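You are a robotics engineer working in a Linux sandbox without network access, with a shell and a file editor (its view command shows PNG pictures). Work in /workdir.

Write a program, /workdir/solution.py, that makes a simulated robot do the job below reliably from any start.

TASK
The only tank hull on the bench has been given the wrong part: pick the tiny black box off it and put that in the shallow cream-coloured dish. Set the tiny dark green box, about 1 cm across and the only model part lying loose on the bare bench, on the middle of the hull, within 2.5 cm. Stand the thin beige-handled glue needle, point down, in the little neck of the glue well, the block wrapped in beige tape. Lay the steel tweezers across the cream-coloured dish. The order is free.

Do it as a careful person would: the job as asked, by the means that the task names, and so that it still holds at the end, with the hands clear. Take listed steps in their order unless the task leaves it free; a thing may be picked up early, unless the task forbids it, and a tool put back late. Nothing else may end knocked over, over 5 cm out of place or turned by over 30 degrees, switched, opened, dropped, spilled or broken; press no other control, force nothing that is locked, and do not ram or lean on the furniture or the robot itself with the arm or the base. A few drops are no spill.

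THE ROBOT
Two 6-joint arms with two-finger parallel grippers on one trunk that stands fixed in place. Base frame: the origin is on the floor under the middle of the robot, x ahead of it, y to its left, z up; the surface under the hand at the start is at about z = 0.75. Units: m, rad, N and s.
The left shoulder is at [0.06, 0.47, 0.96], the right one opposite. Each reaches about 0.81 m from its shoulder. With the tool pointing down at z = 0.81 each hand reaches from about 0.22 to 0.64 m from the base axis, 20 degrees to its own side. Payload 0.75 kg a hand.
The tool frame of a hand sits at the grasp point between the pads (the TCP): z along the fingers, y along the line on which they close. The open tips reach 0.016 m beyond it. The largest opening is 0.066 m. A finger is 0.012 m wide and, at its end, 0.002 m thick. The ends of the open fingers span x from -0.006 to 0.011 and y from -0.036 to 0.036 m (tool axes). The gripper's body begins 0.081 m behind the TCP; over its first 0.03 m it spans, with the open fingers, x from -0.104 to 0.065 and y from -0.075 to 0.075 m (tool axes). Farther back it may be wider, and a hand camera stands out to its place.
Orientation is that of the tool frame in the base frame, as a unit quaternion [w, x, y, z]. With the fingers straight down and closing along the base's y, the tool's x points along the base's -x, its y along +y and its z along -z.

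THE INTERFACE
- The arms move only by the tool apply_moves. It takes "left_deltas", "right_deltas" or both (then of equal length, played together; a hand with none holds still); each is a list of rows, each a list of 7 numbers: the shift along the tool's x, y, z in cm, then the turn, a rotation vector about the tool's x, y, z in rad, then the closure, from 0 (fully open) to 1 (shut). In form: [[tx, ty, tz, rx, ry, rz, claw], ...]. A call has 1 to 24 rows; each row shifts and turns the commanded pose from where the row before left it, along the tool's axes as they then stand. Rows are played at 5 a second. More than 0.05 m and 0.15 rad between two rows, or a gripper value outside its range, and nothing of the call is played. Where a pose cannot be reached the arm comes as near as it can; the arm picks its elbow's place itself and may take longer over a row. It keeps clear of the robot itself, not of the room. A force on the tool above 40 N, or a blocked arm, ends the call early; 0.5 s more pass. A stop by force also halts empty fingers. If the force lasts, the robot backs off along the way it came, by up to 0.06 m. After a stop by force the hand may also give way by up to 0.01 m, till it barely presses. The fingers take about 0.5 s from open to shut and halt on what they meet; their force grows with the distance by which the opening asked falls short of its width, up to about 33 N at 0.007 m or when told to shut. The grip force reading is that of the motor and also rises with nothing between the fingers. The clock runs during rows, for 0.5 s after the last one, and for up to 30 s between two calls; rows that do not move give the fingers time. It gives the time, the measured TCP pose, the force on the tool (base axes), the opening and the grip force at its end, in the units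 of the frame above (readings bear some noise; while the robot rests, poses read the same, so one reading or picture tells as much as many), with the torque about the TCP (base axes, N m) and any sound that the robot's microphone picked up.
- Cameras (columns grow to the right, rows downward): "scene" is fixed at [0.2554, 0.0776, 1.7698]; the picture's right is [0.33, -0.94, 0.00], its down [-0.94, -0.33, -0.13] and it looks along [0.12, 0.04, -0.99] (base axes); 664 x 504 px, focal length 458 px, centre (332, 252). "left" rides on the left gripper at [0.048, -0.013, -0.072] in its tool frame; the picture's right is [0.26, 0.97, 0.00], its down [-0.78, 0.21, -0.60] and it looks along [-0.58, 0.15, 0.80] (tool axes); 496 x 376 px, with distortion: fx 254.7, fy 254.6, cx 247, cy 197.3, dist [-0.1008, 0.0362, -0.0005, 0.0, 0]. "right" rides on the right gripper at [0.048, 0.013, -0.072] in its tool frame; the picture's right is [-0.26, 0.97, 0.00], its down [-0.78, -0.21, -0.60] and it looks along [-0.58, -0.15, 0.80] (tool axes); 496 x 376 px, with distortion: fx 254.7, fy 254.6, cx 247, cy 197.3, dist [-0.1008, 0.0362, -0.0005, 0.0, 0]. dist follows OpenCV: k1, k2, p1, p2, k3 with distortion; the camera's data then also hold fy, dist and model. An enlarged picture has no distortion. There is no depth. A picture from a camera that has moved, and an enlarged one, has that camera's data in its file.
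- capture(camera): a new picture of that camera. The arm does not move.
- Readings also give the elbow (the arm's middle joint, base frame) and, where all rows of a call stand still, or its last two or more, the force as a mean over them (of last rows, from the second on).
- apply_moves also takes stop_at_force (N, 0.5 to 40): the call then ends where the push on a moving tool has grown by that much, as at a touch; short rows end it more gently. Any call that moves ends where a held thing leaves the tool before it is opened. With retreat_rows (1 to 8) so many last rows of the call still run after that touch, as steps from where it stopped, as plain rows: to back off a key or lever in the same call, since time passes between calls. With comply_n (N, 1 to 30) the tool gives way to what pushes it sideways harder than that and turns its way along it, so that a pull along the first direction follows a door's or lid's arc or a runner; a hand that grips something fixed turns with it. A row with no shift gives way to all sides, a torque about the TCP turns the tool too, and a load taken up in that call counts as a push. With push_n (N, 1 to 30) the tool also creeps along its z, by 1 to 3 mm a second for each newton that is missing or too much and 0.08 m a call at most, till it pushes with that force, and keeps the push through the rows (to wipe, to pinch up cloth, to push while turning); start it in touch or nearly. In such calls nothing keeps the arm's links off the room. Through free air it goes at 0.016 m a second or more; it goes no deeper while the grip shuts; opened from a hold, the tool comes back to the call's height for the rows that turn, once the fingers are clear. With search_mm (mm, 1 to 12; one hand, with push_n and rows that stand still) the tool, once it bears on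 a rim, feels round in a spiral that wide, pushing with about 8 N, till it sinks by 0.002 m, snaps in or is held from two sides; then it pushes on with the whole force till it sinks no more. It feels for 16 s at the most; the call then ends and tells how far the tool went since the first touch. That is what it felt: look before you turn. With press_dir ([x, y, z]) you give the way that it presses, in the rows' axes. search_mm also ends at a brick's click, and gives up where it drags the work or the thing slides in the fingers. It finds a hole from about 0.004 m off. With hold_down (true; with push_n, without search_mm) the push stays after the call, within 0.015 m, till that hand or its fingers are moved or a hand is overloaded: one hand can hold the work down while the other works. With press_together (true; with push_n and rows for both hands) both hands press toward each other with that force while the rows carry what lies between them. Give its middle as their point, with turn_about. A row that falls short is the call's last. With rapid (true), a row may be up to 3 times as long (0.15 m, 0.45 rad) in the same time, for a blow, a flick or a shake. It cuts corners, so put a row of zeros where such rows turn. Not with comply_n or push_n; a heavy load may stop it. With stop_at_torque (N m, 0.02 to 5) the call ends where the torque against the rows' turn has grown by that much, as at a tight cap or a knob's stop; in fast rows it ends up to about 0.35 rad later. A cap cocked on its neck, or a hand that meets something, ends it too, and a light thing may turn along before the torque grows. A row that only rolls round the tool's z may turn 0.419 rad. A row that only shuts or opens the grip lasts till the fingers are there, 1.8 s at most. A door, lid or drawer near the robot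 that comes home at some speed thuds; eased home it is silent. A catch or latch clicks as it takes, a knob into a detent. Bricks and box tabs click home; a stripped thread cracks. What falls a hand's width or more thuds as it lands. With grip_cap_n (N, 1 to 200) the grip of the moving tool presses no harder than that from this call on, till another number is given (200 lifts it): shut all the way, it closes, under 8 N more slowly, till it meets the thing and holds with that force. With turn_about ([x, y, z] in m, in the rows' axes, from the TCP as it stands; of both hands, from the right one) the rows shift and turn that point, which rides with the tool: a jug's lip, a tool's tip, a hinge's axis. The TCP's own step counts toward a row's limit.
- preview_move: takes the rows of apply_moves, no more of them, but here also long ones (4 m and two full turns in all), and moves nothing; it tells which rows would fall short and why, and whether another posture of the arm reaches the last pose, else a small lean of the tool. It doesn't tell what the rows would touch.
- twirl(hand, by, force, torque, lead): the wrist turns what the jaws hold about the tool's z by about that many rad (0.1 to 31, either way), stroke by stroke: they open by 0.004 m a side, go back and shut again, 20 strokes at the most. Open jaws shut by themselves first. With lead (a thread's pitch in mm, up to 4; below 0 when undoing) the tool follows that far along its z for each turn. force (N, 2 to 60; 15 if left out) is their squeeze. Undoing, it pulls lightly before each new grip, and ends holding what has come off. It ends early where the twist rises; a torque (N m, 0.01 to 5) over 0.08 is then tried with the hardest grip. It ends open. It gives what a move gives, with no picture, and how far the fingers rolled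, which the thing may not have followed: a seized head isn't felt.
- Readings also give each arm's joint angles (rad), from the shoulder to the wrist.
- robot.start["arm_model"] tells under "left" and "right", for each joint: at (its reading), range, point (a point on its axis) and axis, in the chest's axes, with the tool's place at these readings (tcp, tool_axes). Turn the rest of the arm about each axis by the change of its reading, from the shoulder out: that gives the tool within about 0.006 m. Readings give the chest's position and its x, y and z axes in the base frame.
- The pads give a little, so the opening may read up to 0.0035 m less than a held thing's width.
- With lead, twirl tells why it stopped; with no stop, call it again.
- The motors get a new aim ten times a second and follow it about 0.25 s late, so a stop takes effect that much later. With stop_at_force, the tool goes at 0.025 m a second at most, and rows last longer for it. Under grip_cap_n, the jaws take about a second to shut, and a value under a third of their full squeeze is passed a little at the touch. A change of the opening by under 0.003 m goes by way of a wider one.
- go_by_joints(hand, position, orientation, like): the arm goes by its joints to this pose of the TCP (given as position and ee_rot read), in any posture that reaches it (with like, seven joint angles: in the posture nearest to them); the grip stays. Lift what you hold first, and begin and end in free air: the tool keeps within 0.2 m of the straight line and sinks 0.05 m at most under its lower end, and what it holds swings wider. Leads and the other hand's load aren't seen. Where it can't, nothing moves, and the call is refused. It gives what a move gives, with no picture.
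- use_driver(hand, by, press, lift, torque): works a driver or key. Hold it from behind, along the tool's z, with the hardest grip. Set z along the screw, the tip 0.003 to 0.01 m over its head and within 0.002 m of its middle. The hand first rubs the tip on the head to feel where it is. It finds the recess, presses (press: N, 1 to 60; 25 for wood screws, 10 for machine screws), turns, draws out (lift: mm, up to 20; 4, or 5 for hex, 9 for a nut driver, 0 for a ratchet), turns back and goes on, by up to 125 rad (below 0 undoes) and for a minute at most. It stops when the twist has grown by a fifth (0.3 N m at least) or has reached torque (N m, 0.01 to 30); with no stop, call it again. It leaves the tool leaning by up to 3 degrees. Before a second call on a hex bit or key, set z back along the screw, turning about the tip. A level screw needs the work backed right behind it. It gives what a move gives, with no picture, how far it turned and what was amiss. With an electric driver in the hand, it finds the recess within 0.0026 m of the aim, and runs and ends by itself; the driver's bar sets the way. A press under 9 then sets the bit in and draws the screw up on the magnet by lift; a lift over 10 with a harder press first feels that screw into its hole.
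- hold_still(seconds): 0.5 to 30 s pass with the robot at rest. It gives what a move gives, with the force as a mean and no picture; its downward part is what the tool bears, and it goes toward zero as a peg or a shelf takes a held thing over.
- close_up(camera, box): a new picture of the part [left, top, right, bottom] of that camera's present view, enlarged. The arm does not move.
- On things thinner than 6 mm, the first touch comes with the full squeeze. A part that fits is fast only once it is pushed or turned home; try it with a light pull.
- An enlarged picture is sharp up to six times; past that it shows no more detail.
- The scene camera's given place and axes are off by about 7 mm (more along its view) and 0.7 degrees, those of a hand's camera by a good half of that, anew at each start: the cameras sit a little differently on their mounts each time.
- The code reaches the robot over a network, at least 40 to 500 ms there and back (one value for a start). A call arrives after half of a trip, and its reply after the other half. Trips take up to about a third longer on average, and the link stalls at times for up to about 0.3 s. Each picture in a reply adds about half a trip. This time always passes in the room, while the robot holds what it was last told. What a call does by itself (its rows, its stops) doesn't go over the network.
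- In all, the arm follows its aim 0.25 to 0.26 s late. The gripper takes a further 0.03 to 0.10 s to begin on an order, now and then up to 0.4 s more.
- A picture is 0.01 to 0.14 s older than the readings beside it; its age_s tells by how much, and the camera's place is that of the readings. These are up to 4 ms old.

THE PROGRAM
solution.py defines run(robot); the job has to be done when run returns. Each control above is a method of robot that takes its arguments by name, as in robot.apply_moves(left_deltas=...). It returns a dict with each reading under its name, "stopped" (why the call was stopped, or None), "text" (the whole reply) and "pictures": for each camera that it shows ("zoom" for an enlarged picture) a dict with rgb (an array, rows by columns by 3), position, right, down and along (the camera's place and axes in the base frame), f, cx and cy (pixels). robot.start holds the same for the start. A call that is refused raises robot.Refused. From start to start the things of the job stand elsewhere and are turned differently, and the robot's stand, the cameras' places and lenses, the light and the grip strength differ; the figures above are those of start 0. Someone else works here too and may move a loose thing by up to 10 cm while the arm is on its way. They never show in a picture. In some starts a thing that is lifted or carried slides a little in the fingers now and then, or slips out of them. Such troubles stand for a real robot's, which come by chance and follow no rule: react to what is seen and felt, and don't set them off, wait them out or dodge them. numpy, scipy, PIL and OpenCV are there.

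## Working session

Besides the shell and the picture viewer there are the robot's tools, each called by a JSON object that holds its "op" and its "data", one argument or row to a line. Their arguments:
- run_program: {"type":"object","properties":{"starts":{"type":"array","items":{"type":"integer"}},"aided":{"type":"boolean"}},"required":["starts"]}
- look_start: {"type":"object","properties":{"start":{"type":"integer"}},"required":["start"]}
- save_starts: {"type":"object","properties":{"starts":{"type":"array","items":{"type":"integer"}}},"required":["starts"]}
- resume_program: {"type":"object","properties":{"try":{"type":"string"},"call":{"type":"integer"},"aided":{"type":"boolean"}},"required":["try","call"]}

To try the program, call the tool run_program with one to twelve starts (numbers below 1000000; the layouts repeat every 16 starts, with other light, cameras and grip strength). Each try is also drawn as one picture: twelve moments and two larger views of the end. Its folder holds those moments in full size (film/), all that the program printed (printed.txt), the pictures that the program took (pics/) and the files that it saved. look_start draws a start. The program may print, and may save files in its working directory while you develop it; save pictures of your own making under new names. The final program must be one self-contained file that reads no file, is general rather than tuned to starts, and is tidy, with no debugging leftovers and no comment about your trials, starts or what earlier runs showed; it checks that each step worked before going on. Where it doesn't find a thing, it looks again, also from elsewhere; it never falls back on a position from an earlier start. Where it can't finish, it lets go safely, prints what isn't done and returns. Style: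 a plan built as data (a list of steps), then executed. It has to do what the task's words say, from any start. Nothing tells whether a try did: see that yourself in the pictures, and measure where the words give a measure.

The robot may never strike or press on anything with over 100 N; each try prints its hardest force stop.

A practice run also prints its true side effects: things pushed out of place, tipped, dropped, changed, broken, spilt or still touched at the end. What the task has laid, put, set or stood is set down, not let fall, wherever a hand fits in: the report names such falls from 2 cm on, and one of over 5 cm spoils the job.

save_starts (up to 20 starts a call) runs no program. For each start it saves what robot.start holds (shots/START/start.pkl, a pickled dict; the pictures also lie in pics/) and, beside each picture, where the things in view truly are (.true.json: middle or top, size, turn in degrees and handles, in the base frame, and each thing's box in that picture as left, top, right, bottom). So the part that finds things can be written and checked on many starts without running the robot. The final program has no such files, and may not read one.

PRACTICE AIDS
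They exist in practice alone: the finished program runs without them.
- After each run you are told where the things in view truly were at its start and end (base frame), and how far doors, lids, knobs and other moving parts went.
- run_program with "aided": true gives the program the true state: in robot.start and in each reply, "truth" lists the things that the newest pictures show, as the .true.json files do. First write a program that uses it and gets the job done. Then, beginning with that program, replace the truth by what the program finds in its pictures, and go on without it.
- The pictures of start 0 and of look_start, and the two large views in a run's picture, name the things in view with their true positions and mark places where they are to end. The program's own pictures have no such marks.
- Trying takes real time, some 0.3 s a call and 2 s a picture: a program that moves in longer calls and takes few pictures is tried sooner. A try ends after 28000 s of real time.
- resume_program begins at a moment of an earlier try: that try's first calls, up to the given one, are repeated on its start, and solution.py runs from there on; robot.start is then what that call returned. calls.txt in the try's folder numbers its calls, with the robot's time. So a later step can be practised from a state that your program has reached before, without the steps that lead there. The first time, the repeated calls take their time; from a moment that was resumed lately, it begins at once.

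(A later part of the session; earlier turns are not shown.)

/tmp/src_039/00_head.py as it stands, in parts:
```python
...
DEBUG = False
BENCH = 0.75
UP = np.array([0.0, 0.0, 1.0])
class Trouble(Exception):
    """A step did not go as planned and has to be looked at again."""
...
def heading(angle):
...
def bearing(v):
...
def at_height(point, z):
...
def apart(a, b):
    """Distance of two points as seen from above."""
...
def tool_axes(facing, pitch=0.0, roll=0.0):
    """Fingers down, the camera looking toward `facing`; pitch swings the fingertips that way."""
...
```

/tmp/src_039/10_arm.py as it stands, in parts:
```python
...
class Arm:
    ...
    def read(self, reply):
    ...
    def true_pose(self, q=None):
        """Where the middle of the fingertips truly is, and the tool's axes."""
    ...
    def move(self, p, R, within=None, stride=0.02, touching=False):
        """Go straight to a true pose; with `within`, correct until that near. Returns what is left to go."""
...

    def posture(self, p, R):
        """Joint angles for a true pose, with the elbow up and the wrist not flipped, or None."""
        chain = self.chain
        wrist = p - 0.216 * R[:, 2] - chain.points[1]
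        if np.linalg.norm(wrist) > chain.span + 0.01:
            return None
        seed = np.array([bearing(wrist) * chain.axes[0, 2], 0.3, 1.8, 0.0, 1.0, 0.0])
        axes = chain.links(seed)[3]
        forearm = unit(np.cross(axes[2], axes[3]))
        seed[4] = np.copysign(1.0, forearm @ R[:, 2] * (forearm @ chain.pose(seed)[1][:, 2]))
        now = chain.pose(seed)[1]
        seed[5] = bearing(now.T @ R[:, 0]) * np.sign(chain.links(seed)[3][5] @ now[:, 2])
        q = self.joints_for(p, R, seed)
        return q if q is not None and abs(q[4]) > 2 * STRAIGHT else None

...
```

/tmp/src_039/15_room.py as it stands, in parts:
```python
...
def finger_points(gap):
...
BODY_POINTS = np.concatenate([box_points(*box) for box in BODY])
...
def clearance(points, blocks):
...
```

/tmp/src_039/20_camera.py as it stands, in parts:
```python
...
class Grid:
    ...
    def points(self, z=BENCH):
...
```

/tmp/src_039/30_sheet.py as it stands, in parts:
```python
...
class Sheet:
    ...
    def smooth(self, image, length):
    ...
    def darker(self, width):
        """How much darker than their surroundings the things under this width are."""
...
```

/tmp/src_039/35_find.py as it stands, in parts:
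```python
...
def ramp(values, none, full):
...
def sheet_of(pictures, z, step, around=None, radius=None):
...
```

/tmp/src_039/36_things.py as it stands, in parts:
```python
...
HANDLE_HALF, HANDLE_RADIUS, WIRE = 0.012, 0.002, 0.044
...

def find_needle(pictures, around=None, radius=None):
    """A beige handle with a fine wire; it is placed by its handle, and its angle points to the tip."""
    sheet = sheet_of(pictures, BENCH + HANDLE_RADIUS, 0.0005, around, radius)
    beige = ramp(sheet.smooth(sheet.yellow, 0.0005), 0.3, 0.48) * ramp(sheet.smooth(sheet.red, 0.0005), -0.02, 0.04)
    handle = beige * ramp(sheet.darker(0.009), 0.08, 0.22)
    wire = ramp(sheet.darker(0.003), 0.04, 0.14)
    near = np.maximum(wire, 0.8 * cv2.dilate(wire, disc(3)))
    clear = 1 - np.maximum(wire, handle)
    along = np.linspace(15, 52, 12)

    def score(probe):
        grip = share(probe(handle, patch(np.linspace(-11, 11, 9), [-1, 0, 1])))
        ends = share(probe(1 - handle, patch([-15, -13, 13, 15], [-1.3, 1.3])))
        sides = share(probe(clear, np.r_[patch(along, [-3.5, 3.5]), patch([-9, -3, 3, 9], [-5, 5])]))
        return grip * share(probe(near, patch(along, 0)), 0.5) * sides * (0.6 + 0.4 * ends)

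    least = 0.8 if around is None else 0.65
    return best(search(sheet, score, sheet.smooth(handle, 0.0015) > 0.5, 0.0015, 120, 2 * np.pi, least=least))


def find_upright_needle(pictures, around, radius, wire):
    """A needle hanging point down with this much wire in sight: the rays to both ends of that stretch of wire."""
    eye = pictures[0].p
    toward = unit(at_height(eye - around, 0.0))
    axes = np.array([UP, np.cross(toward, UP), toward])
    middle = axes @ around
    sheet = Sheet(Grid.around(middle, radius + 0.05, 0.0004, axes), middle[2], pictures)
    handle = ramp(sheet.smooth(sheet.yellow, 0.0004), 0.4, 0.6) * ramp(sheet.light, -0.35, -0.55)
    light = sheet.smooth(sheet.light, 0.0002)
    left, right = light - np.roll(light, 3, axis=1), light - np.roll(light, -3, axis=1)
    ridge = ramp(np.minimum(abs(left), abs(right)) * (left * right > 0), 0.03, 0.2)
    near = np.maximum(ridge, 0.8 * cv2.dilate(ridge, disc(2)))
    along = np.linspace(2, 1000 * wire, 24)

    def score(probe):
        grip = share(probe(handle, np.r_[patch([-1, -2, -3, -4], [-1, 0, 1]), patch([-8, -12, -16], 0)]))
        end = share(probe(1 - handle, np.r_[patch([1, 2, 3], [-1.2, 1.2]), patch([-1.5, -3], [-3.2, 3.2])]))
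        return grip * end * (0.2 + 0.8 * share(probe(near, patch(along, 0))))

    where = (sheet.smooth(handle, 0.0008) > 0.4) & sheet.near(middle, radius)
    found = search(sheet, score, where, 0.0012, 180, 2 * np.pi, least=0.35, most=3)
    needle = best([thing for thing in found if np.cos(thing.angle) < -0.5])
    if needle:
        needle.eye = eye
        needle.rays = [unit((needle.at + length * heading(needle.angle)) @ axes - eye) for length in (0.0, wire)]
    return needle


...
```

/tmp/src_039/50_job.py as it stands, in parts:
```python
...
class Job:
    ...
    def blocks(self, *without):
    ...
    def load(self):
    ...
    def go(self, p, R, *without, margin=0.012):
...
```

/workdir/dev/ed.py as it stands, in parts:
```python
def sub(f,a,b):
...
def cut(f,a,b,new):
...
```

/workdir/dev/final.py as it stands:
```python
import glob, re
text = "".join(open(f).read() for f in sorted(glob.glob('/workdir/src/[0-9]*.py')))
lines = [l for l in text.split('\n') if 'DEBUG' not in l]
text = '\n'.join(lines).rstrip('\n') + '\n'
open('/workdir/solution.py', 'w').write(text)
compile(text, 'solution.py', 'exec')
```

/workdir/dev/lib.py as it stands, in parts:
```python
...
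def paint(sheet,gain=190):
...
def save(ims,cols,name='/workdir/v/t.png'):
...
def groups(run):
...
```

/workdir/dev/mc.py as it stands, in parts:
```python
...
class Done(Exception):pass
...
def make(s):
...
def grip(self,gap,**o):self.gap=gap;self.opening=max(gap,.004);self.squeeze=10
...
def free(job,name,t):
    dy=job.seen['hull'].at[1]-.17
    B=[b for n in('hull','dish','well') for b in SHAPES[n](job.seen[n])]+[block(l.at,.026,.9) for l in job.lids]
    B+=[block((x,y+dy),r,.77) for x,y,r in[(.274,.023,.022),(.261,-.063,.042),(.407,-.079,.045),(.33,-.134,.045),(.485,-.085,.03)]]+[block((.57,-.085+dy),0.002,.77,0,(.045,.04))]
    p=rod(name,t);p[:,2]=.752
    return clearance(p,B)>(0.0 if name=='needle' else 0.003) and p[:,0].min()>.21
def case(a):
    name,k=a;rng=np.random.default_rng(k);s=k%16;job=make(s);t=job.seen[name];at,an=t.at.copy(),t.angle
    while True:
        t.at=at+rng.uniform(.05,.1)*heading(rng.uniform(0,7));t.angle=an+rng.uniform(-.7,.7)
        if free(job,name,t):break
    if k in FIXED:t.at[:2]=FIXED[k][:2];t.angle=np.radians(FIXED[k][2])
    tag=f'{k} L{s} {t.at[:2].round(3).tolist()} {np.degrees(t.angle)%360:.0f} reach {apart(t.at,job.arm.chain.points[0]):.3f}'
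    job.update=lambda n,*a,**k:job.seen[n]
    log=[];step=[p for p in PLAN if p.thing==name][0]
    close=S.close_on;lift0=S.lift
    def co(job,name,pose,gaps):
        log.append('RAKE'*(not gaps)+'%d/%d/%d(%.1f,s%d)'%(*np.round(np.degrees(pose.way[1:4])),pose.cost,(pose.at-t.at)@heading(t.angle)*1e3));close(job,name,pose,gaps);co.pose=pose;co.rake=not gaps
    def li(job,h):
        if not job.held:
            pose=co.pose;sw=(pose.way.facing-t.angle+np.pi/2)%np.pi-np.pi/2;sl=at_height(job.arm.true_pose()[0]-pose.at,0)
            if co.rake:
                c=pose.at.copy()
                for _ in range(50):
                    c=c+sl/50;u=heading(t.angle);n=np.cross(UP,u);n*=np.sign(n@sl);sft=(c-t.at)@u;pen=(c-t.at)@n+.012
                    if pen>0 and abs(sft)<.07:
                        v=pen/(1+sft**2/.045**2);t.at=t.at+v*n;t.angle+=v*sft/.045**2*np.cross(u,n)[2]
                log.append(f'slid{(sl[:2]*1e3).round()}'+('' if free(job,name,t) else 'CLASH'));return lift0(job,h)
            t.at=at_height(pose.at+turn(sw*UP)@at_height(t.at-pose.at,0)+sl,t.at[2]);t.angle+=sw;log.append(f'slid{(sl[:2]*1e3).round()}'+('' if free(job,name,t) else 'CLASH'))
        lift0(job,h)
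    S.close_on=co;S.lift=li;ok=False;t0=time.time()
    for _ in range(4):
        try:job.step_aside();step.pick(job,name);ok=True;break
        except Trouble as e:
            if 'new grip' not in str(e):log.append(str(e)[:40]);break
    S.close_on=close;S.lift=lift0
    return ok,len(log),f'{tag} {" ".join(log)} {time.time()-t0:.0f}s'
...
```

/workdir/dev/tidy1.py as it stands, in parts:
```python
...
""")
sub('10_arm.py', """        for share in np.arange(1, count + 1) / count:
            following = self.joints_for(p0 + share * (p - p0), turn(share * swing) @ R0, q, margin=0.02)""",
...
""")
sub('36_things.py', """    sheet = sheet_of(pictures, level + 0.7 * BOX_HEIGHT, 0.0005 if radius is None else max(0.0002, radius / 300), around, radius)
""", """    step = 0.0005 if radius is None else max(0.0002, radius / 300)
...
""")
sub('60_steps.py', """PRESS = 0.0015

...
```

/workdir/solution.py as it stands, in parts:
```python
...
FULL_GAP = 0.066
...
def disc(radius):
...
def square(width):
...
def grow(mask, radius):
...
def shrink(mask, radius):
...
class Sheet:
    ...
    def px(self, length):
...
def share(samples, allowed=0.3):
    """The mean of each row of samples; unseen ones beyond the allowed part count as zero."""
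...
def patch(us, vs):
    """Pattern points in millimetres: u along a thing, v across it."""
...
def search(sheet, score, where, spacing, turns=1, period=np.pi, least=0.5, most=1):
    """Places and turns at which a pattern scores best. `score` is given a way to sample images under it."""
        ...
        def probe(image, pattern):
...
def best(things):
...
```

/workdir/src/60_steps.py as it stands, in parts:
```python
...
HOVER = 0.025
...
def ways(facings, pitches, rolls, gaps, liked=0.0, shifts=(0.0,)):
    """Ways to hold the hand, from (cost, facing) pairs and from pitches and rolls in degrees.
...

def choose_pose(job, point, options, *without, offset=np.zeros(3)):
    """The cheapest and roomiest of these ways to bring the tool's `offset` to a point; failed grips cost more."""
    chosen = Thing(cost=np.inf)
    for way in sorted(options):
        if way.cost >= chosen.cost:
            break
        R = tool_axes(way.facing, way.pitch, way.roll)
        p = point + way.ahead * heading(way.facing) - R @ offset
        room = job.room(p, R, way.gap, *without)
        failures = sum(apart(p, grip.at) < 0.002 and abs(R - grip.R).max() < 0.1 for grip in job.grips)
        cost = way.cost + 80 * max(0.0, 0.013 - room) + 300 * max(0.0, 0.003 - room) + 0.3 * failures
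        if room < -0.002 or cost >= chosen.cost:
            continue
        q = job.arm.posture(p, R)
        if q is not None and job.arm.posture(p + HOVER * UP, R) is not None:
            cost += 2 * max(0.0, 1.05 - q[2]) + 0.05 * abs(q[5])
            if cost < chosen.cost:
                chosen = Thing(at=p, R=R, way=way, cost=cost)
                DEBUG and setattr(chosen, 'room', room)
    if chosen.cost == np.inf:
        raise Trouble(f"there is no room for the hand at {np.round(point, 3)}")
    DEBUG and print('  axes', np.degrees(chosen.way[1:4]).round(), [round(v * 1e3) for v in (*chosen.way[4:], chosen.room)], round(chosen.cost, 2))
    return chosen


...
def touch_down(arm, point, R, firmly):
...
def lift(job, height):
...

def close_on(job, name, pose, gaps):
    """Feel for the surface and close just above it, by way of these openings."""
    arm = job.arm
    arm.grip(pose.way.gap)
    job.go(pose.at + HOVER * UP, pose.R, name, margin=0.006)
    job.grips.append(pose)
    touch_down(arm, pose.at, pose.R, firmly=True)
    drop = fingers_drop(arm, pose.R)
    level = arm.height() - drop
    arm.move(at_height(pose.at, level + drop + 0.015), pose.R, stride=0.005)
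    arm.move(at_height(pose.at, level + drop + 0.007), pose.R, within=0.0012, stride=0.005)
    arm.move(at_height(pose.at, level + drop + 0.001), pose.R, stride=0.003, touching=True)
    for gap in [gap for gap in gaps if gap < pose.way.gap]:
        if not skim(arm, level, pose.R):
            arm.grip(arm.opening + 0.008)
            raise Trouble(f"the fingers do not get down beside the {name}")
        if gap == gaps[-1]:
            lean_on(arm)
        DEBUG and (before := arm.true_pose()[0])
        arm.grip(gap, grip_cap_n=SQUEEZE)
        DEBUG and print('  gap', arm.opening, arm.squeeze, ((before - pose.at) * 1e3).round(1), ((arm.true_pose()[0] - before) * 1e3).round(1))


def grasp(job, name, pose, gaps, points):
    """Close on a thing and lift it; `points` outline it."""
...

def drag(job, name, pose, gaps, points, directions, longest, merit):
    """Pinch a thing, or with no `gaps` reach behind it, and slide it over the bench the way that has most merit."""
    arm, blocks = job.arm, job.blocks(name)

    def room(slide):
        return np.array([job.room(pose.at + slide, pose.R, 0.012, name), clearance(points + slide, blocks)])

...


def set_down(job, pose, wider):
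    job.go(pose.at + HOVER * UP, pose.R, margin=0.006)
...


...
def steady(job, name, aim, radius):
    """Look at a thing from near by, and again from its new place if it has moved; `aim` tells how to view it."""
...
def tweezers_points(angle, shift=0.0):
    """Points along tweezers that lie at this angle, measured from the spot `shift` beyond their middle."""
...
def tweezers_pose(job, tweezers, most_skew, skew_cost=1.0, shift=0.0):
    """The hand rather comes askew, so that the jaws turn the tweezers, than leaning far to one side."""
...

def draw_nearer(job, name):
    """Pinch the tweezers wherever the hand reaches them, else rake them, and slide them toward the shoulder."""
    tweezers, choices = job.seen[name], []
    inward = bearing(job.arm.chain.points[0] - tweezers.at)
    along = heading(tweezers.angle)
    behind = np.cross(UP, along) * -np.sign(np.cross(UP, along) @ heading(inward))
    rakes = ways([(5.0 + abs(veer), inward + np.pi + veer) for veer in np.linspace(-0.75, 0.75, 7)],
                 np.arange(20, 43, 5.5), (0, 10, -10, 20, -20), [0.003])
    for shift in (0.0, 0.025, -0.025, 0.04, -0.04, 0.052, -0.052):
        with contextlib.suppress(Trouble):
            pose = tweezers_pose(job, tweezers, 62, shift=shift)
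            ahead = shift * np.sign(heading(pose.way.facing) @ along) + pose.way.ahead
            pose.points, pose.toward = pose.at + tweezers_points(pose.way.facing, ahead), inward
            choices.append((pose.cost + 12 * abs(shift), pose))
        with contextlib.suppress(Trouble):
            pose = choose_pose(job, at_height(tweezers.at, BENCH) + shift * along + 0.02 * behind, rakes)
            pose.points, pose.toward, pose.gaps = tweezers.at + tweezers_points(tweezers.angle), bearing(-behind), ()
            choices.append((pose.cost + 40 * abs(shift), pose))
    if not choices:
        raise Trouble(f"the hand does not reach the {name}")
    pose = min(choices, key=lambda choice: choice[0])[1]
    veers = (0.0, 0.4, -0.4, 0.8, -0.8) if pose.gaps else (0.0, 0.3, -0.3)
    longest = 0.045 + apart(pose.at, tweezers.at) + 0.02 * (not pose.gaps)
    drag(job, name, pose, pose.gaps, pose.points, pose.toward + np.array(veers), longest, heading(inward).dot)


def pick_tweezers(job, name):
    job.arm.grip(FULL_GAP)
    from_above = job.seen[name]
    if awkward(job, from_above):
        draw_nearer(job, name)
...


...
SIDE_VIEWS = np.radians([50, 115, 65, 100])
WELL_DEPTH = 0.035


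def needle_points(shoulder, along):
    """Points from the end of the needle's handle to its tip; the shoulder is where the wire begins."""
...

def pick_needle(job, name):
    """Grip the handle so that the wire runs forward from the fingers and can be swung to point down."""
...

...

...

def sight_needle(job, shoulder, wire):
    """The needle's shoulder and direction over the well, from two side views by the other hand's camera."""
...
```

```bash
cd /workdir/dev; export OMP_NUM_THREADS=1; cat > t4.py <<'EOF'
from mc import *
job=make(9);arm=job.arm
for pitch in (30,35,40,43,46,50):
    f=np.radians(-36);R=tool_axes(f,np.radians(pitch));last=None
    for d in np.arange(.6,.8,.002):
        q=arm.posture(at_height(arm.chain.points[0],BENCH)+d*heading(f),R)
        if q is not None:last=(round(d,3),q)
    print(pitch,last,round(((BODY_POINTS@R.T)[:,2].min())*1e3))
t=job.seen['tweezers'];t.at[:2]=.61,.03;t.angle=np.radians(25)
for sh in (.025,.04,.052):
  for sk in (-45,-55,-62):
    pt=at_height(t.at+sh*heading(t.angle),BENCH);skew=np.radians(sk)
    swept=np.concatenate([pt+tweezers_points(t.angle+part*skew,sh) for part in(.5,1.)])
    print(sh,sk,round(clearance(swept,job.blocks('tweezers'))*1e3),[(p,round(job.room(pt,tool_axes(t.angle+skew,np.radians(p)),.066,'tweezers')*1e3),arm.posture(pt,tool_axes(t.angle+skew,np.radians(p))) is not None) for p in(30,35,40)])
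EOF
python3 t4.py
```

```text
30 (np.float64(0.692), array([ 0.63,  1.17,  0.68, -0.  ,  0.75, -0.03])) 42
35 (np.float64(0.706), array([ 0.63,  1.18,  0.7 , -0.  ,  0.63, -0.03])) 33
40 (np.float64(0.718), array([ 0.63,  1.18,  0.73, -0.  ,  0.51, -0.03])) 24
43 (np.float64(0.724), array([ 0.63,  1.18,  0.76, -0.  ,  0.43, -0.03])) 19
46 (np.float64(0.728), array([ 0.63,  1.17,  0.8 , -0.  ,  0.34, -0.03])) 14
50 None 6
0.025 -45 14 [(30, -16, False), (35, -22, False), (40, -27, False)]
0.025 -55 12 [(30, -9, False), (35, -14, False), (40, -14, True)]
0.025 -62 12 [(30, -5, False), (35, -13, False), (40, -20, True)]
0.04 -45 11 [(30, -3, False), (35, -9, False), (40, -17, False)]
0.04 -55 10 [(30, 5, False), (35, 0, False), (40, -3, False)]
0.04 -62 12 [(30, 3, False), (35, -5, False), (40, -11, False)]
0.052 -45 10 [(30, 8, False), (35, -2, False), (40, -12, False)]
0.052 -55 10 [(30, 17, False), (35, 9, False), (40, 2, False)]
0.052 -62 12 [(30, 12, False), (35, 5, False), (40, -1, False)]
```

```bash
cd /workdir/dev; export OMP_NUM_THREADS=1; python3 - <<'EOF'
from ed import *
cut('60_steps.py', 'def drag(job', 'def set_down', '''def free_slides(job, name, pose, points, directions, longest):
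    """The shifts over the bench for which both the hand and these points of a thing have room."""
    def room(slide):
        return np.array([job.room(pose.at + slide, pose.R, 0.012, name), clearance(points + slide, job.blocks(name))])

    needed = np.minimum(room(0.0) - 0.001, (0.0, 0.008))
    lengths = np.arange(0.01, longest, 0.01)[:, None]
    return [slide for direction in directions
            for slide in itertools.takewhile(lambda s: (room(s) > needed).all(), lengths * heading(direction))]


def drag(job, name, pose, gaps, slide):
    """Pinch a thing, or with no `gaps` set the fingertips down behind it, and slide it to a better place."""
    arm = job.arm
    DEBUG and print('  slide', slide.round(3))
    if gaps:
        close_on(job, name, pose, gaps)
    else:
        touch(job, name, pose)
    arm.move(arm.true_pose()[0] + slide + 0.002 * bool(gaps) * UP, pose.R, stride=0.006, touching=True)
    arm.grip(0.012)
    lift(job, HOVER)
    raise Trouble(f"the {name} lay awkwardly; now for a new grip")


''')
sub('60_steps.py', '''def close_on(job, name, pose, gaps):
    """Feel for the surface and close just above it, by way of these openings."""
    arm = job.arm
    arm.grip(pose.way.gap)
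    job.go(pose.at + HOVER * UP, pose.R, name, margin=0.006)
    job.grips.append(pose)
    touch_down(arm, pose.at, pose.R, firmly=True)
''', '''def touch(job, name, pose):
    job.arm.grip(pose.way.gap)
    job.go(pose.at + HOVER * UP, pose.R, name, margin=0.006)
    job.grips.append(pose)
    touch_down(job.arm, pose.at, pose.R, firmly=True)


def close_on(job, name, pose, gaps):
    """Feel for the surface and close just above it, by way of these openings."""
    arm = job.arm
    touch(job, name, pose)
''')
cut('60_steps.py', 'def draw_nearer(job', 'def pick_tweezers', '''def draw_nearer(job, name):
    """Pinch the tweezers wherever the hand reaches them, or else rake them, and slide them toward the shoulder."""
    tweezers, choices = job.seen[name], []
    inward = bearing(job.arm.chain.points[0] - tweezers.at)
    along, across = heading(tweezers.angle), heading(tweezers.angle + np.pi / 2)
    across *= np.sign(across @ heading(inward))
    rakes = ways([(5.0, inward + np.pi + veer) for veer in np.radians(np.arange(-60, 61, 15))],
                 np.arange(16, 45, 4), np.arange(-32, 33, 8), [0.003])
    veers = np.linspace(-0.8, 0.8, 7)

    def consider(pose, gaps, points, direction, cost):
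        longest = 0.045 + apart(pose.at, tweezers.at) + 0.03 * (not gaps)
        slides = free_slides(job, name, pose, points, direction + veers, longest)
        slide = max(slides, key=heading(inward).dot, default=np.zeros(3))
        choices.append((pose.cost + cost + 200 * max(0.0, 0.025 - slide @ heading(inward)), pose, gaps, slide))

    for shift in (0.0, 0.012, -0.012, 0.025, -0.025, 0.04, -0.04, 0.052, -0.052):
        with contextlib.suppress(Trouble):
            pose = tweezers_pose(job, tweezers, 62, shift=shift)
            ahead = shift * np.sign(heading(pose.way.facing) @ along) + pose.way.ahead
            consider(pose, pose.gaps, pose.at + tweezers_points(pose.way.facing, ahead), inward, 12 * abs(shift))
        with contextlib.suppress(Trouble):
            pose = choose_pose(job, at_height(tweezers.at, BENCH) + shift * along - 0.011 * across, rakes, name)
            consider(pose, (), tweezers.at + tweezers_points(tweezers.angle), bearing(across), 40 * abs(shift))
    if not choices:
        raise Trouble(f"the hand does not reach the {name}")
    drag(job, name, *min(choices, key=lambda choice: choice[0])[1:])


''')
sub('10_arm.py', '''    def posture(self, p, R):
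        """Joint angles for a true pose, with the elbow up and the wrist not flipped, or None."""
        chain = self.chain
        wrist = p - 0.216 * R[:, 2] - chain.points[1]
        if np.linalg.norm(wrist) > chain.span + 0.01:
            return None
''', '''    def wrist(self, p, R):
        """Where the wrist lies from the shoulder at this pose, or None if the arm is plainly too short."""
        wrist = p - 0.216 * R[:, 2] - self.chain.points[1]
        return wrist if np.linalg.norm(wrist) < self.chain.span + 0.01 else None

    def posture(self, p, R):
        """Joint angles for a true pose, with the elbow up and the wrist not flipped, or None."""
        chain, wrist = self.chain, self.wrist(p, R)
        if wrist is None:
            return None
''')
sub('60_steps.py', '''        room = job.room(p, R, way.gap, *without)
''', '''        if job.arm.wrist(p, R) is None:
            continue
        room = job.room(p, R, way.gap, *without)
''')
s=open('mc.py').read()
s=s.replace("close=S.close_on;","close=S.touch;").replace("S.close_on=co","S.touch=co").replace("S.close_on=close","S.touch=close")
s=s.replace("def co(job,name,pose,gaps):","def co(job,name,pose):\n        gaps=pose.way.gap>.004").replace("close(job,name,pose,gaps)","close(job,name,pose)").replace("@n+.012","@n+.011")
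open('mc.py','w').write(s)
EOF
python3 final.py; time python3 mc.py tweezers "[201,105,13,45,56,88]" all
```

```text
FAIL 201 L9 [0.61, 0.03] 25 reach 0.704 the hand does not reach the tweezers 12s
ok   105 L9 [0.692, 0.103] 35 reach 0.731 -27/40/0(3.4,s-40) slid[-39.  70.] -27/35/0(1.0,s0) 15s
ok   13 L13 [0.72, 0.07] 347 reach 0.772 347/40/-15(7.2,s-51) slid[-62.  65.] 347/35/0(1.1,s0) 10s
ok   45 L13 [0.584, 0.02] 314 reach 0.691 RAKE274/40/0(7.1,s-40) slid[ 0. -0.] 285/35/0(1.8,s-52) slid[-31.  85.] 465/-20/0(0.5,s0) 18s
FAIL 56 L8 [0.738, 0.128] 274 reach 0.759 the hand does not reach the tweezers 5s
FAIL 88 L8 [0.665, 0.059] 250 reach 0.731 the hand does not reach the tweezers 13s
tweezers {(False, False): 3, (True, True): 3}
real	0m40.951s
user	1m13.656s
sys	0m0.303s
```

```bash
cd /workdir/dev; export OMP_NUM_THREADS=1; cat > t4.py <<'EOF'
from mc import *
job=make(9);arm=job.arm
t=job.seen['tweezers'];t.at[:2]=.61,.03;t.angle=np.radians(25)
along=heading(t.angle);across=heading(t.angle+np.pi/2)
inward=bearing(arm.chain.points[0]-t.at)
FP=finger_points(.003)
for off in(.011,.006,0):
 for sh in (-.012,0,.012,.025,.04):
  p=at_height(t.at,BENCH)+sh*along-off*across;res=[]
  for w in ways([(0,inward+np.pi+v) for v in np.radians(np.arange(-90,91,15))],np.arange(0,49,4),np.arange(-40,41,8),[.003]):
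    R=tool_axes(*w[1:4])
    if arm.wrist(p,R) is None:continue
    B=p+BODY_POINTS@R.T;r=min(clearance(B,job.blocks())-.004,clearance(p+FP@R.T,job.blocks('tweezers')))
    if r>-.012 and B[:,2].min()>BENCH+.006 and arm.posture(p,R) is not None:res.append((round(r*1e3),round((B[:,2].min()-BENCH)*1e3),np.degrees(w[1:4]).round().tolist()))
  print(off,sh,round(apart(p,arm.chain.points[0]),3),sorted(res)[::-1][:4])
EOF
python3 t4.py
```

```text
0.011 -0.012 0.709 []
0.011 0 0.714 [(-11, 8, [261.0, 36.0, 32.0])]
0.011 0.012 0.72 [(-9, 22, [411.0, 0.0, -40.0])]
0.011 0.025 0.726 [(-9, 10, [381.0, 20.0, -40.0])]
0.011 0.04 0.733 []
0.006 -0.012 0.705 []
0.006 0 0.71 [(-11, 8, [261.0, 36.0, 32.0])]
0.006 0.012 0.715 [(-4, 9, [336.0, 36.0, -32.0]), (-6, 13, [261.0, 32.0, 32.0]), (-8, 22, [411.0, 0.0, -40.0]), (-9, 16, [381.0, 12.0, -40.0])]
0.006 0.025 0.721 [(-3, 17, [336.0, 40.0, -24.0]), (-3, 13, [381.0, 16.0, -40.0]), (-3, 7, [366.0, 24.0, -40.0]), (-8, 18, [366.0, 28.0, -32.0])]
0.006 0.04 0.728 [(4, 11, [336.0, 44.0, -24.0]), (0, 13, [336.0, 44.0, -16.0]), (-1, 7, [381.0, 24.0, -40.0]), (-7, 17, [351.0, 40.0, -24.0])]
0 -0.012 0.699 [(-4, 8, [261.0, 40.0, 24.0]), (-10, 14, [261.0, 36.0, 24.0])]
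0 0 0.704 [(-11, 13, [336.0, 32.0, -32.0])]
0 0.012 0.71 [(-1, 18, [381.0, 8.0, -40.0]), (-4, 13, [366.0, 16.0, -40.0]), (-5, 22, [396.0, 0.0, -40.0]), (-6, 13, [261.0, 32.0, 32.0])]
0 0.025 0.716 [(4, 16, [381.0, 12.0, -40.0]), (2, 10, [366.0, 20.0, -40.0]), (0, 20, [396.0, 4.0, -40.0]), (-3, 18, [261.0, 28.0, 32.0])]
0 0.04 0.723 [(10, 7, [366.0, 24.0, -40.0]), (5, 10, [381.0, 20.0, -40.0]), (2, 8, [276.0, 36.0, 32.0]), (1, 11, [336.0, 44.0, -24.0])]
```

```bash
cd /workdir; python3 - <<'EOF'
import json,glob
seen={}
for f in glob.glob('shots/*/pics/*.true.json'):
    d=json.load(open(f)); d=d if isinstance(d,list) else d.get('things',d)
    for t in d:
        seen.setdefault(t['name'],[]).append(t)
for k,v in seen.items():
    if any(w in k for w in('bottle','lid','hull','needle','tweez','cap','well')): print(k,{str(x.get('size')) for x in v[:30]},v[0].get('centre'))
EOF
python3 dev/mont.py v/a.png 2 750 runs/039_start206/pics/270_left.png runs/039_start206/pics/264_left.png
```

```text
glue needle {'[0.004, 0.004, 0.068]'} [0.32, 0.136, 0.752]
taped glue well {'[0.111, 0.058, 0.039]'} [0.327, 0.0, 0.769]
glue-stained reject hull {'[0.1, 0.041, 0.018]'} [0.43, 0.17, 0.759]
steel tweezers {'[0.14, 0.008, 0.009]'} [0.636, 0.139, 0.754]
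lid {'[0.028, 0.028, 0.016]'} [0.474, -0.002, 0.868]
glue bottle {'[0.055, 0.055, 0.123]'} [0.474, -0.002, 0.811]
glue remover bottle {'[0.047, 0.047, 0.133]'} [0.5, 0.05, 0.816]
black dipping cap {'[0.045, 0.045, 0.008]'} [0.274, 0.023, 0.754]
```

View /workdir/v/a.png

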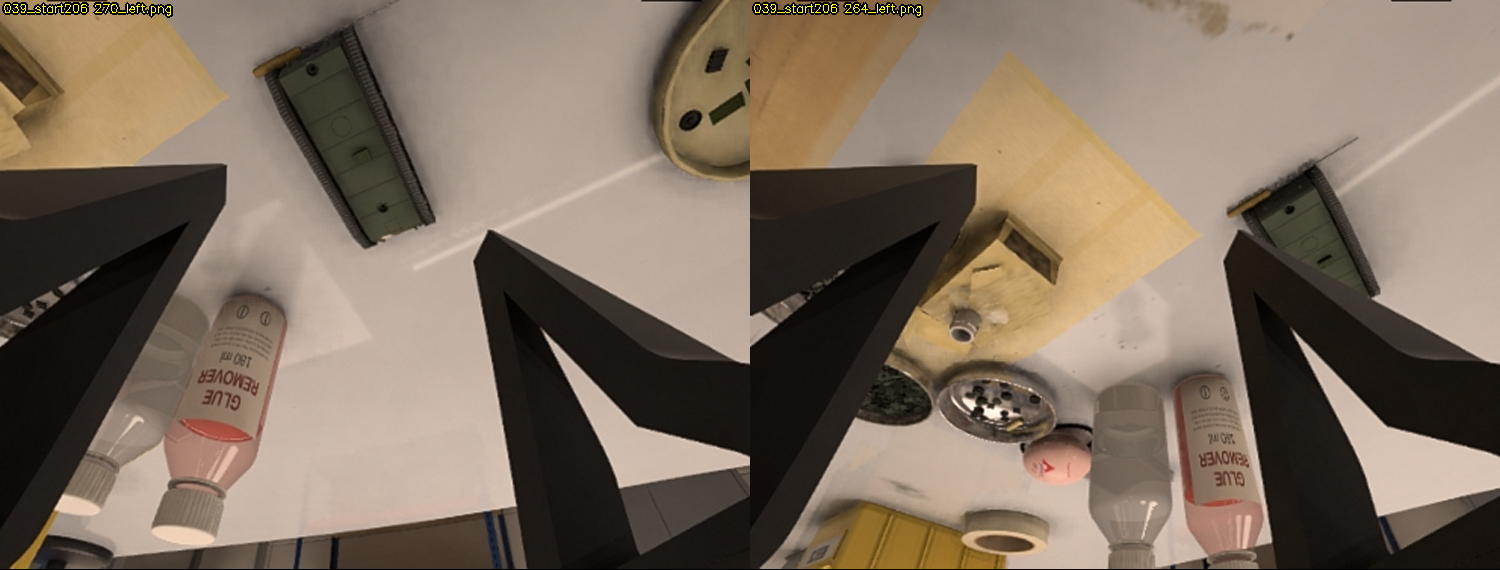

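```bash
cd /workdir/dev; export OMP_NUM_THREADS=1; python3 - <<'EOF'
from ed import *
sub('60_steps.py', 'def choose_pose(job, point, options, *without, offset=np.zeros(3)):', 'def choose_pose(job, point, options, *without, offset=np.zeros(3), least=-0.002):')
sub('60_steps.py', 'if room < -0.002 or', 'if room < least or')
sub('60_steps.py', '''        with contextlib.suppress(Trouble):
            pose = choose_pose(job, at_height(tweezers.at, BENCH) + shift * along - 0.011 * across, rakes, name)
            consider(pose, (), tweezers.at + tweezers_points(tweezers.angle), bearing(across), 40 * abs(shift))
''', '''        for behind, cost in ((0.011, 0.0), (0.006, 2.0)):
            with contextlib.suppress(Trouble):
                point = at_height(tweezers.at, BENCH) + shift * along - behind * across
                pose = choose_pose(job, point, rakes, name, least=-0.006)
                consider(pose, (), lying, bearing(across), cost + 40 * abs(shift))
''')
sub('60_steps.py', '''    veers = np.linspace(-0.8, 0.8, 7)
''', '''    lying, veers = tweezers.at + tweezers_points(tweezers.angle), np.linspace(-0.8, 0.8, 7)
''')
sub('60_steps.py', '0.002 * bool(gaps) * UP', '(0.002 if gaps else -0.002) * UP')
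EOF
python3 final.py; time python3 mc.py tweezers "[201,45,56,88,72,89]" all
cat > t5.py <<'EOF'
from lib import *
G=groups('039_start206');ims=[]
for n,c in ((250,(.366,.16)),(245,(.375,.16)),(264,(.375,.16))):
    cams=load(G[n][1]);sheet=sheet_of(cams,BENCH+.002,.0005,np.array(c),.06)
    beige = ramp(sheet.smooth(sheet.yellow, 0.0005), 0.3, 0.48) * ramp(sheet.smooth(sheet.red, 0.0005), -0.02, 0.04)
    handle = beige * ramp(sheet.darker(0.009), 0.08, 0.22);wire = ramp(sheet.darker(0.003), 0.04, 0.14)
    u=lambda a:(np.clip(a,0,1)*255).astype(np.uint8)
    ims+=[paint(sheet),u(beige),u(handle),u(wire),u(-sheet.light/2)]
    print(np.percentile(sheet.light[(beige>.9)&(sheet.light<-.4)],[5,25,50,75,95]),np.percentile(sheet.light[(beige>.9)],[25,50,75,95]))
save([cv2.resize(i,None,fx=1.3,fy=1.3) for i in ims],5)
EOF
python3 t5.py
```

```text
ok   201 L9 [0.61, 0.03] 25 reach 0.704 RAKE336/40/-24(10.6,s25) slid[ 10. 100.] 297/35/0(2.3,s40) slid[-63.  49.] 102/-30/0(0.9,s0) 42s
ok   45 L13 [0.584, 0.02] 314 reach 0.691 RAKE274/40/0(7.1,s-40) slid[ 0. -0.] 285/35/0(1.8,s-52) slid[-31.  85.] 465/-20/0(0.5,s0) 30s
FAIL 56 L8 [0.738, 0.128] 274 reach 0.759 the hand does not reach the tweezers 6s
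FAIL 88 L8 [0.665, 0.059] 250 reach 0.731 RAKE356/40/-24(10.7,s-39) the left arm cannot reach [0.59 0.16 0.7 20s
FAIL 72 L8 [0.744, 0.122] 214 reach 0.767 the hand does not reach the tweezers 4s
FAIL 89 L9 [0.683, 0.036] 33 reach 0.759 the hand does not reach the tweezers 3s
tweezers {(True, True): 2, (False, False): 3, (False, True): 1}
[-2.38 -1.46 -1.12 -0.9  -0.6 ] [-1.46 -1.12 -0.9  -0.6 ]
[-2.16 -1.42 -0.98 -0.78 -0.56] [-1.42 -0.98 -0.78 -0.56]
[-2.84 -1.6  -1.1  -0.86 -0.66] [-1.6  -1.1  -0.86 -0.66]
real	0m56.925s
user	1m46.079s
sys	0m0.267s
```

View /workdir/v/t.png

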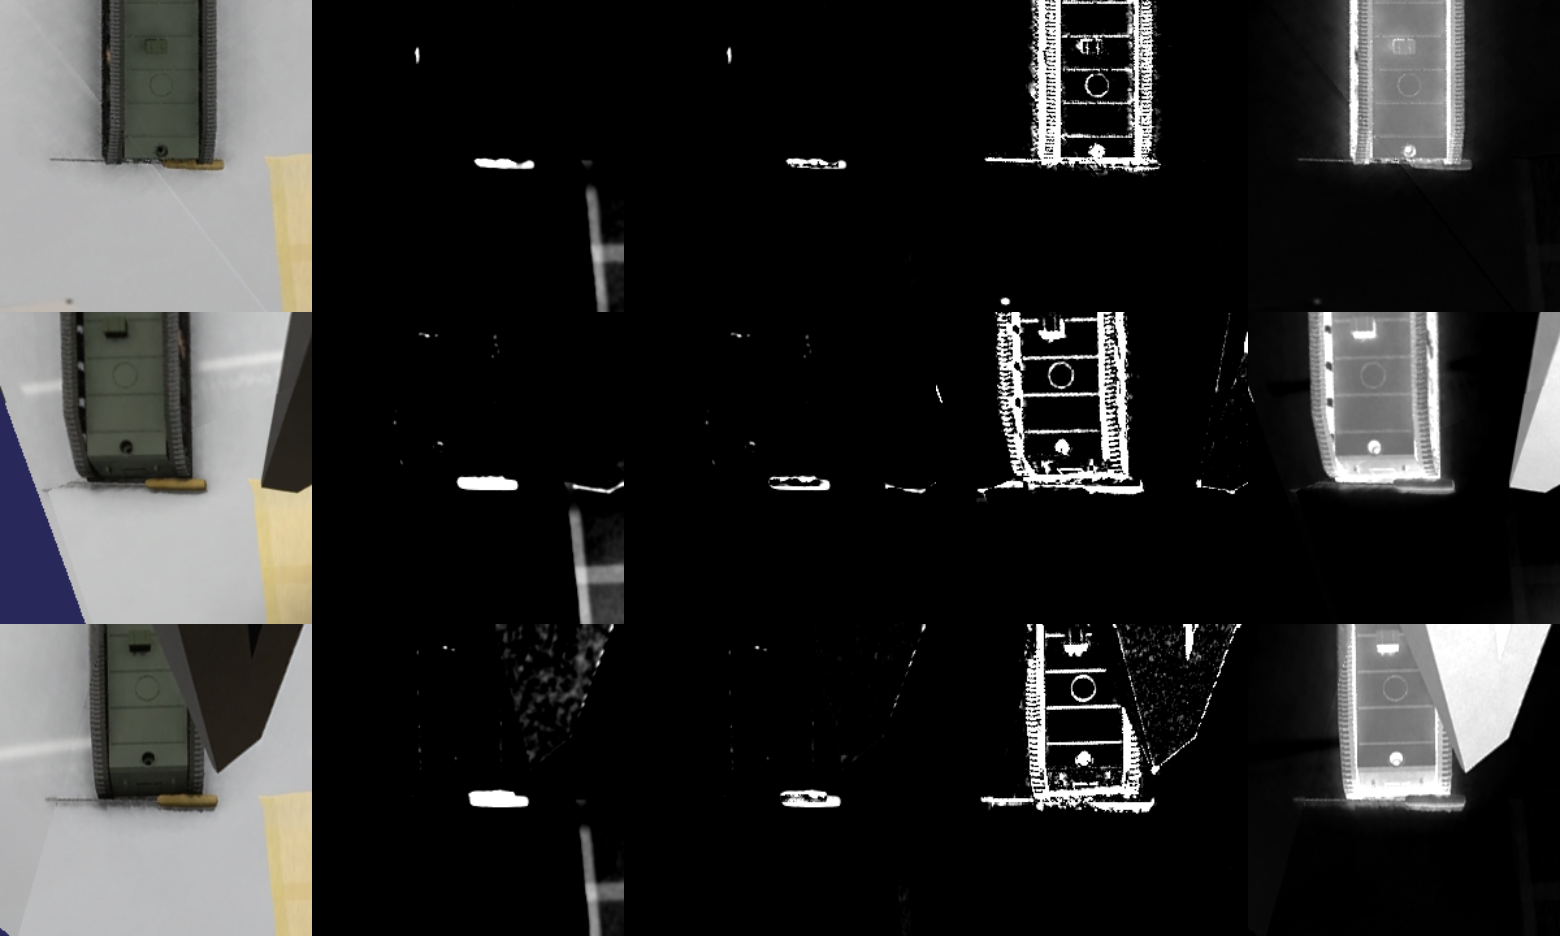

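```bash
cd /workdir/dev; export OMP_NUM_THREADS=1; python3 - <<'EOF'
from ed import *
cut('36_things.py', 'def find_needle(', 'def find_upright_needle', '''def find_needle(pictures, around=None, radius=None):
    """A beige handle with a fine wire; it is placed by its handle, and its angle points to the tip."""
    sheet = sheet_of(pictures, BENCH + HANDLE_RADIUS, 0.0005, around, radius)
    yellow = sheet.smooth(sheet.yellow, 0.0005)
    beige = ramp(yellow, 0.3, 0.48) * ramp(sheet.smooth(sheet.red, 0.0005), -0.02, 0.04)
    # Beside something dark and bulky, the handle stands out only by its colour and the wire is lost.
    bulky = grow(shrink((sheet.light < -0.6) & (beige < 0.5), sheet.px(0.004)), sheet.px(0.0075))
    yellower = cv2.morphologyEx(yellow, cv2.MORPH_TOPHAT, square(sheet.px(0.009)))
    handle = beige * np.maximum(ramp(sheet.darker(0.009), 0.08, 0.22), bulky * ramp(yellower, 0.15, 0.3))
    wire = ramp(sheet.darker(0.003), 0.04, 0.14) * ~bulky
    near = np.maximum(wire, 0.8 * np.maximum(cv2.dilate(wire, disc(3)), bulky))
    clear = 1 - np.maximum(wire, handle)
    along = np.linspace(15, 52, 12)

    def score(probe):
        grip = share(probe(handle, patch(np.linspace(-11, 11, 9), [-1, 0, 1])))
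        ends = share(probe(1 - handle, patch([-15, -13, 13, 15], [-1.3, 1.3])))
        sides = share(probe(clear, np.r_[patch(along, [-3.5, 3.5]), patch([-9, -3, 3, 9], [-5, 5])]))
        return grip * share(probe(near, patch(along, 0)), 0.5) * sides * (0.6 + 0.4 * ends)

    least = 0.75 if around is None else 0.65
    return best(search(sheet, score, sheet.smooth(handle, 0.0015) > 0.5, 0.0015, 120, 2 * np.pi, least=least))


''')
cut('60_steps.py', 'def pick_needle(', 'def sight_needle', '''def needle_pose(job, needle):
    """Grip the handle so that the wire runs forward from the fingers and can be swung to point down."""
    gaps, rolls, shifts = NEEDLE_GAPS[:2], np.arange(-24, 25, 8), (0.0, 0.006, -0.006)
    ready = ways([(0.0, needle.angle + np.pi)], np.arange(-30, -5, 4), rolls, gaps, np.radians(-20), shifts)
    either_end = [(3.0, needle.angle), (3.0, needle.angle + np.pi)]
    anyhow = ways(either_end, np.arange(-30, 31, 10), rolls, gaps, shifts=shifts)
    return choose_pose(job, at_height(needle.at, BENCH) + HANDLE_GRIP * heading(needle.angle), ready + anyhow)


def hemmed_in(job, needle):
    """Whether the needle lies so near to something else that it cannot be gripped well or lifted freely."""
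    along = heading(needle.angle)
    with contextlib.suppress(Trouble):
        free = clearance(needle_points(needle.at + HANDLE_HALF * along, along), job.blocks()) > 0.003
        return not (free and needle_pose(job, needle).cost < 3.0)
    return True


def draw_clear(job, name):
    """Pinch the needle wherever the fingers have most room, by its wire if need be, and slide it into the open."""
    needle, choices = job.seen[name], []
    along = heading(needle.angle)
    points = needle_points(needle.at + HANDLE_HALF * along, along)
    options = ways([(0.0, needle.angle), (0.0, needle.angle + np.pi)], np.arange(-30, 31, 10), np.arange(-24, 25, 8),
                   NEEDLE_GAPS[:2])
    for shift in (0.0, -0.006, -0.012, 0.012, 0.024, 0.036, 0.046, 0.054):
        with contextlib.suppress(Trouble):
            pose = choose_pose(job, at_height(needle.at, BENCH) + shift * along, options, least=-0.004)
            choices.append((pose.cost + 20 * abs(shift), pose))
    if not choices:
        raise Trouble(f"there is no room for the fingers beside the {name}")
    pose = min(choices, key=lambda choice: choice[0])[1]

    def merit(slide):
        return min(0.025, clearance(points + slide, job.blocks())) - 0.1 * np.linalg.norm(slide)

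    slides = free_slides(job, name, pose, points, np.radians(np.arange(0, 360, 15)), 0.055)
    drag(job, name, pose, (*NEEDLE_GAPS[:-1], 0.003, 0.0), max(slides, key=merit, default=np.zeros(3)))


def pick_needle(job, name):
    def aim(needle):
        R = tool_axes(needle.angle + np.pi) if hemmed_in(job, needle) else needle_pose(job, needle).R
        return needle.at + 0.02 * heading(needle.angle), R, 0.16, 0.3, 0.045

    job.arm.grip(FULL_GAP)
    needle = steady(job, name, aim, 0.14)
    if hemmed_in(job, needle):
        draw_clear(job, name)
    along = heading(needle.angle)
    grasp(job, name, needle_pose(job, needle), NEEDLE_GAPS, needle_points((HANDLE_HALF - HANDLE_GRIP) * along, along))


''')
sub('60_steps.py', 'WELL_DEPTH = 0.035\n', 'NEEDLE_GAPS = 0.015, 0.0095, 0.006, 0.0008\nHANDLE_GRIP, WELL_DEPTH = 0.002, 0.035\n')
s=open('mc.py').read()
s=s.replace("(0.0 if name=='needle' else 0.003)","(-0.002 if name=='needle' else 0.003)").replace("rng.uniform(.05,.1)","rng.uniform(.06,.085)")
open('mc.py','w').write(s)
EOF
python3 final.py; cat > t6.py <<'EOF'
from lib import *
import solution as S
G=groups('039_start206')
for n,c in ((231,None),(250,None),(302,None),(245,(.32,.115)),(264,(.32,.115)),(270,(.43,.17))):
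    cams=load(G[n][1]);t=find_needle(cams,c and np.array(c),c and .14)
    print(n,t and (t.at.round(4).tolist(),round(np.degrees(t.angle)),round(t.score,2)))
EOF
python3 t6.py; time python3 mc.py needle "[206]+list(range(200))" v
```

```text
231 ([0.3066, 0.1061, 0.752], 90, 0.94)
250 None
302 None
245 ([0.369, 0.1524, 0.752], 91, 0.73)
264 ([0.3669, 0.15, 0.752], 89, 0.71)
270 ([0.3711, 0.1491, 0.752], 89, 0.76)
ok   206 L14 [0.377, 0.145] 90 reach 0.454 270/-10/0(0.6,s-12) slid[-29.   8.] 270/-18/8(0.3,s2) 2s
ok   5 L5 [0.389, 0.07] 92 reach 0.518 272/0/8(0.2,s0) slid[-35.  35.] 272/-18/0(0.1,s1) 1s
ok   21 L5 [0.374, 0.167] 127 reach 0.437 307/0/0(0.1,s36) slid[-26.  15.] 307/-10/0(0.2,s2) 2s
ok   47 L15 [0.356, 0.047] 87 reach 0.517 267/0/0(0.0,s36) slid[20. -0.] 267/-10/16(1.4,s2) 3s
ok   55 L7 [0.402, 0.097] 68 reach 0.506 248/0/8(0.3,s0) slid[ -8. -29.] 248/-10/16(0.6,s1) 2s
FAIL 56 L8 [0.4, 0.124] 128 reach 0.485 128/0/0(0.2,s-6) the left arm cannot reach [0.39 0.11 0.7 4s
ok   60 L12 [0.408, 0.147] 94 reach 0.475 274/10/8(0.4,s0) slid[-13. -48.] 274/-6/16(1.5,s1) 3s
ok   62 L14 [0.351, 0.046] 112 reach 0.514 112/0/0(0.1,s46) slid[20.  0.] 292/-6/0(1.0,s1) 4s
ok   70 L6 [0.351, 0.036] 86 reach 0.522 266/0/0(0.0,s46) slid[20.  0.] 266/-14/16(2.9,s2) 7s
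FAIL 82 L2 [0.417, 0.087] 67 reach 0.524 247/20/8(0.7,s24) slid[ 17. -10.] 247/30/0(0.8,s24) slid[ 5. -9.] 247/30/0(0.6,s36) slid[10.  0.] 247/30/0(0.6,s35) slid[10.  0.] 8s
ok   90 L10 [0.395, 0.093] 83 reach 0.504 263/0/8(0.3,s0) slid[-15. -26.] 263/-6/8(0.9,s2) 3s
ok   92 L12 [0.392, 0.185] 119 reach 0.437 299/0/8(0.8,s53) slid[-35.  35.] 299/-18/0(0.5,s1) 2s
ok   96 L0 [0.355, 0.043] 94 reach 0.519 274/0/0(0.0,s46) slid[20.  0.] 274/-6/8(2.5,s2) 5s
ok   98 L2 [0.416, 0.085] 56 reach 0.524 56/0/-16(0.6,s24) slid[19. -5.] 236/-6/16(2.7,s7) 4s
FAIL 105 L9 [0.692, 0.103] 35 reach 0.731 there is no room for the fingers beside  0s
ok   116 L4 [0.374, 0.101] 126 reach 0.484 306/10/0(0.2,s0) slid[-9.  5.] 306/-6/24(2.1,s7) 4s
ok   119 L7 [0.357, 0.036] 116 reach 0.526 116/-10/0(0.3,s54) slid[30. -0.] 296/-6/8(1.5,s1) 4s
ok   126 L14 [0.368, 0.176] 58 reach 0.426 238/0/0(0.1,s54) slid[-15.  26.] 238/-18/8(0.3,s2) 3s
ok   140 L12 [0.299, 0.095] 107 reach 0.444 287/0/0(0.0,s36) slid[-26.  15.] 287/-10/8(0.4,s1) 2s
ok   143 L15 [0.374, 0.15] 90 reach 0.448 270/-10/0(0.9,s-11) slid[-26.  15.] 270/-22/0(0.4,s1) 3s
ok   154 L10 [0.393, 0.104] 122 reach 0.495 122/0/0(0.1,s0) slid[-20.  -0.] 302/-6/24(1.2,s2) 4s
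ok   172 L12 [0.389, 0.178] 97 reach 0.439 277/-10/0(2.3,s-11) slid[-50.  -0.] 277/-18/8(1.1,s2) 4s
ok   190 L14 [0.374, 0.152] 129 reach 0.447 309/0/0(0.0,s53) slid[-29.  -8.] 309/-10/8(0.5,s2) 2s
ok   192 L0 [0.379, 0.142] 102 reach 0.458 282/0/0(0.4,s-12) slid[-29.   8.] 282/-18/0(0.1,s2) 2s
FAIL 194 L2 [0.416, 0.094] 71 reach 0.518 251/0/8(0.4,s23) slid[ 7. -7.] 71/-30/0(0.7,s11) slid[ 26. -15.] 251/30/0(0.6,s23) slid[-9. -5.] 251/30/0(0.6,s36) slid[10.  0.] 8s
ok   198 L6 [0.382, 0.071] 56 reach 0.513 236/0/8(0.3,s0) slid[-29.   8.] 236/-6/0(0.3,s1) 1s
needle {(True, True): 22, (True, False): 175, (False, True): 3, (False, False): 1}
real	1m35.856s
user	3m4.648s
sys	0m2.336s
```

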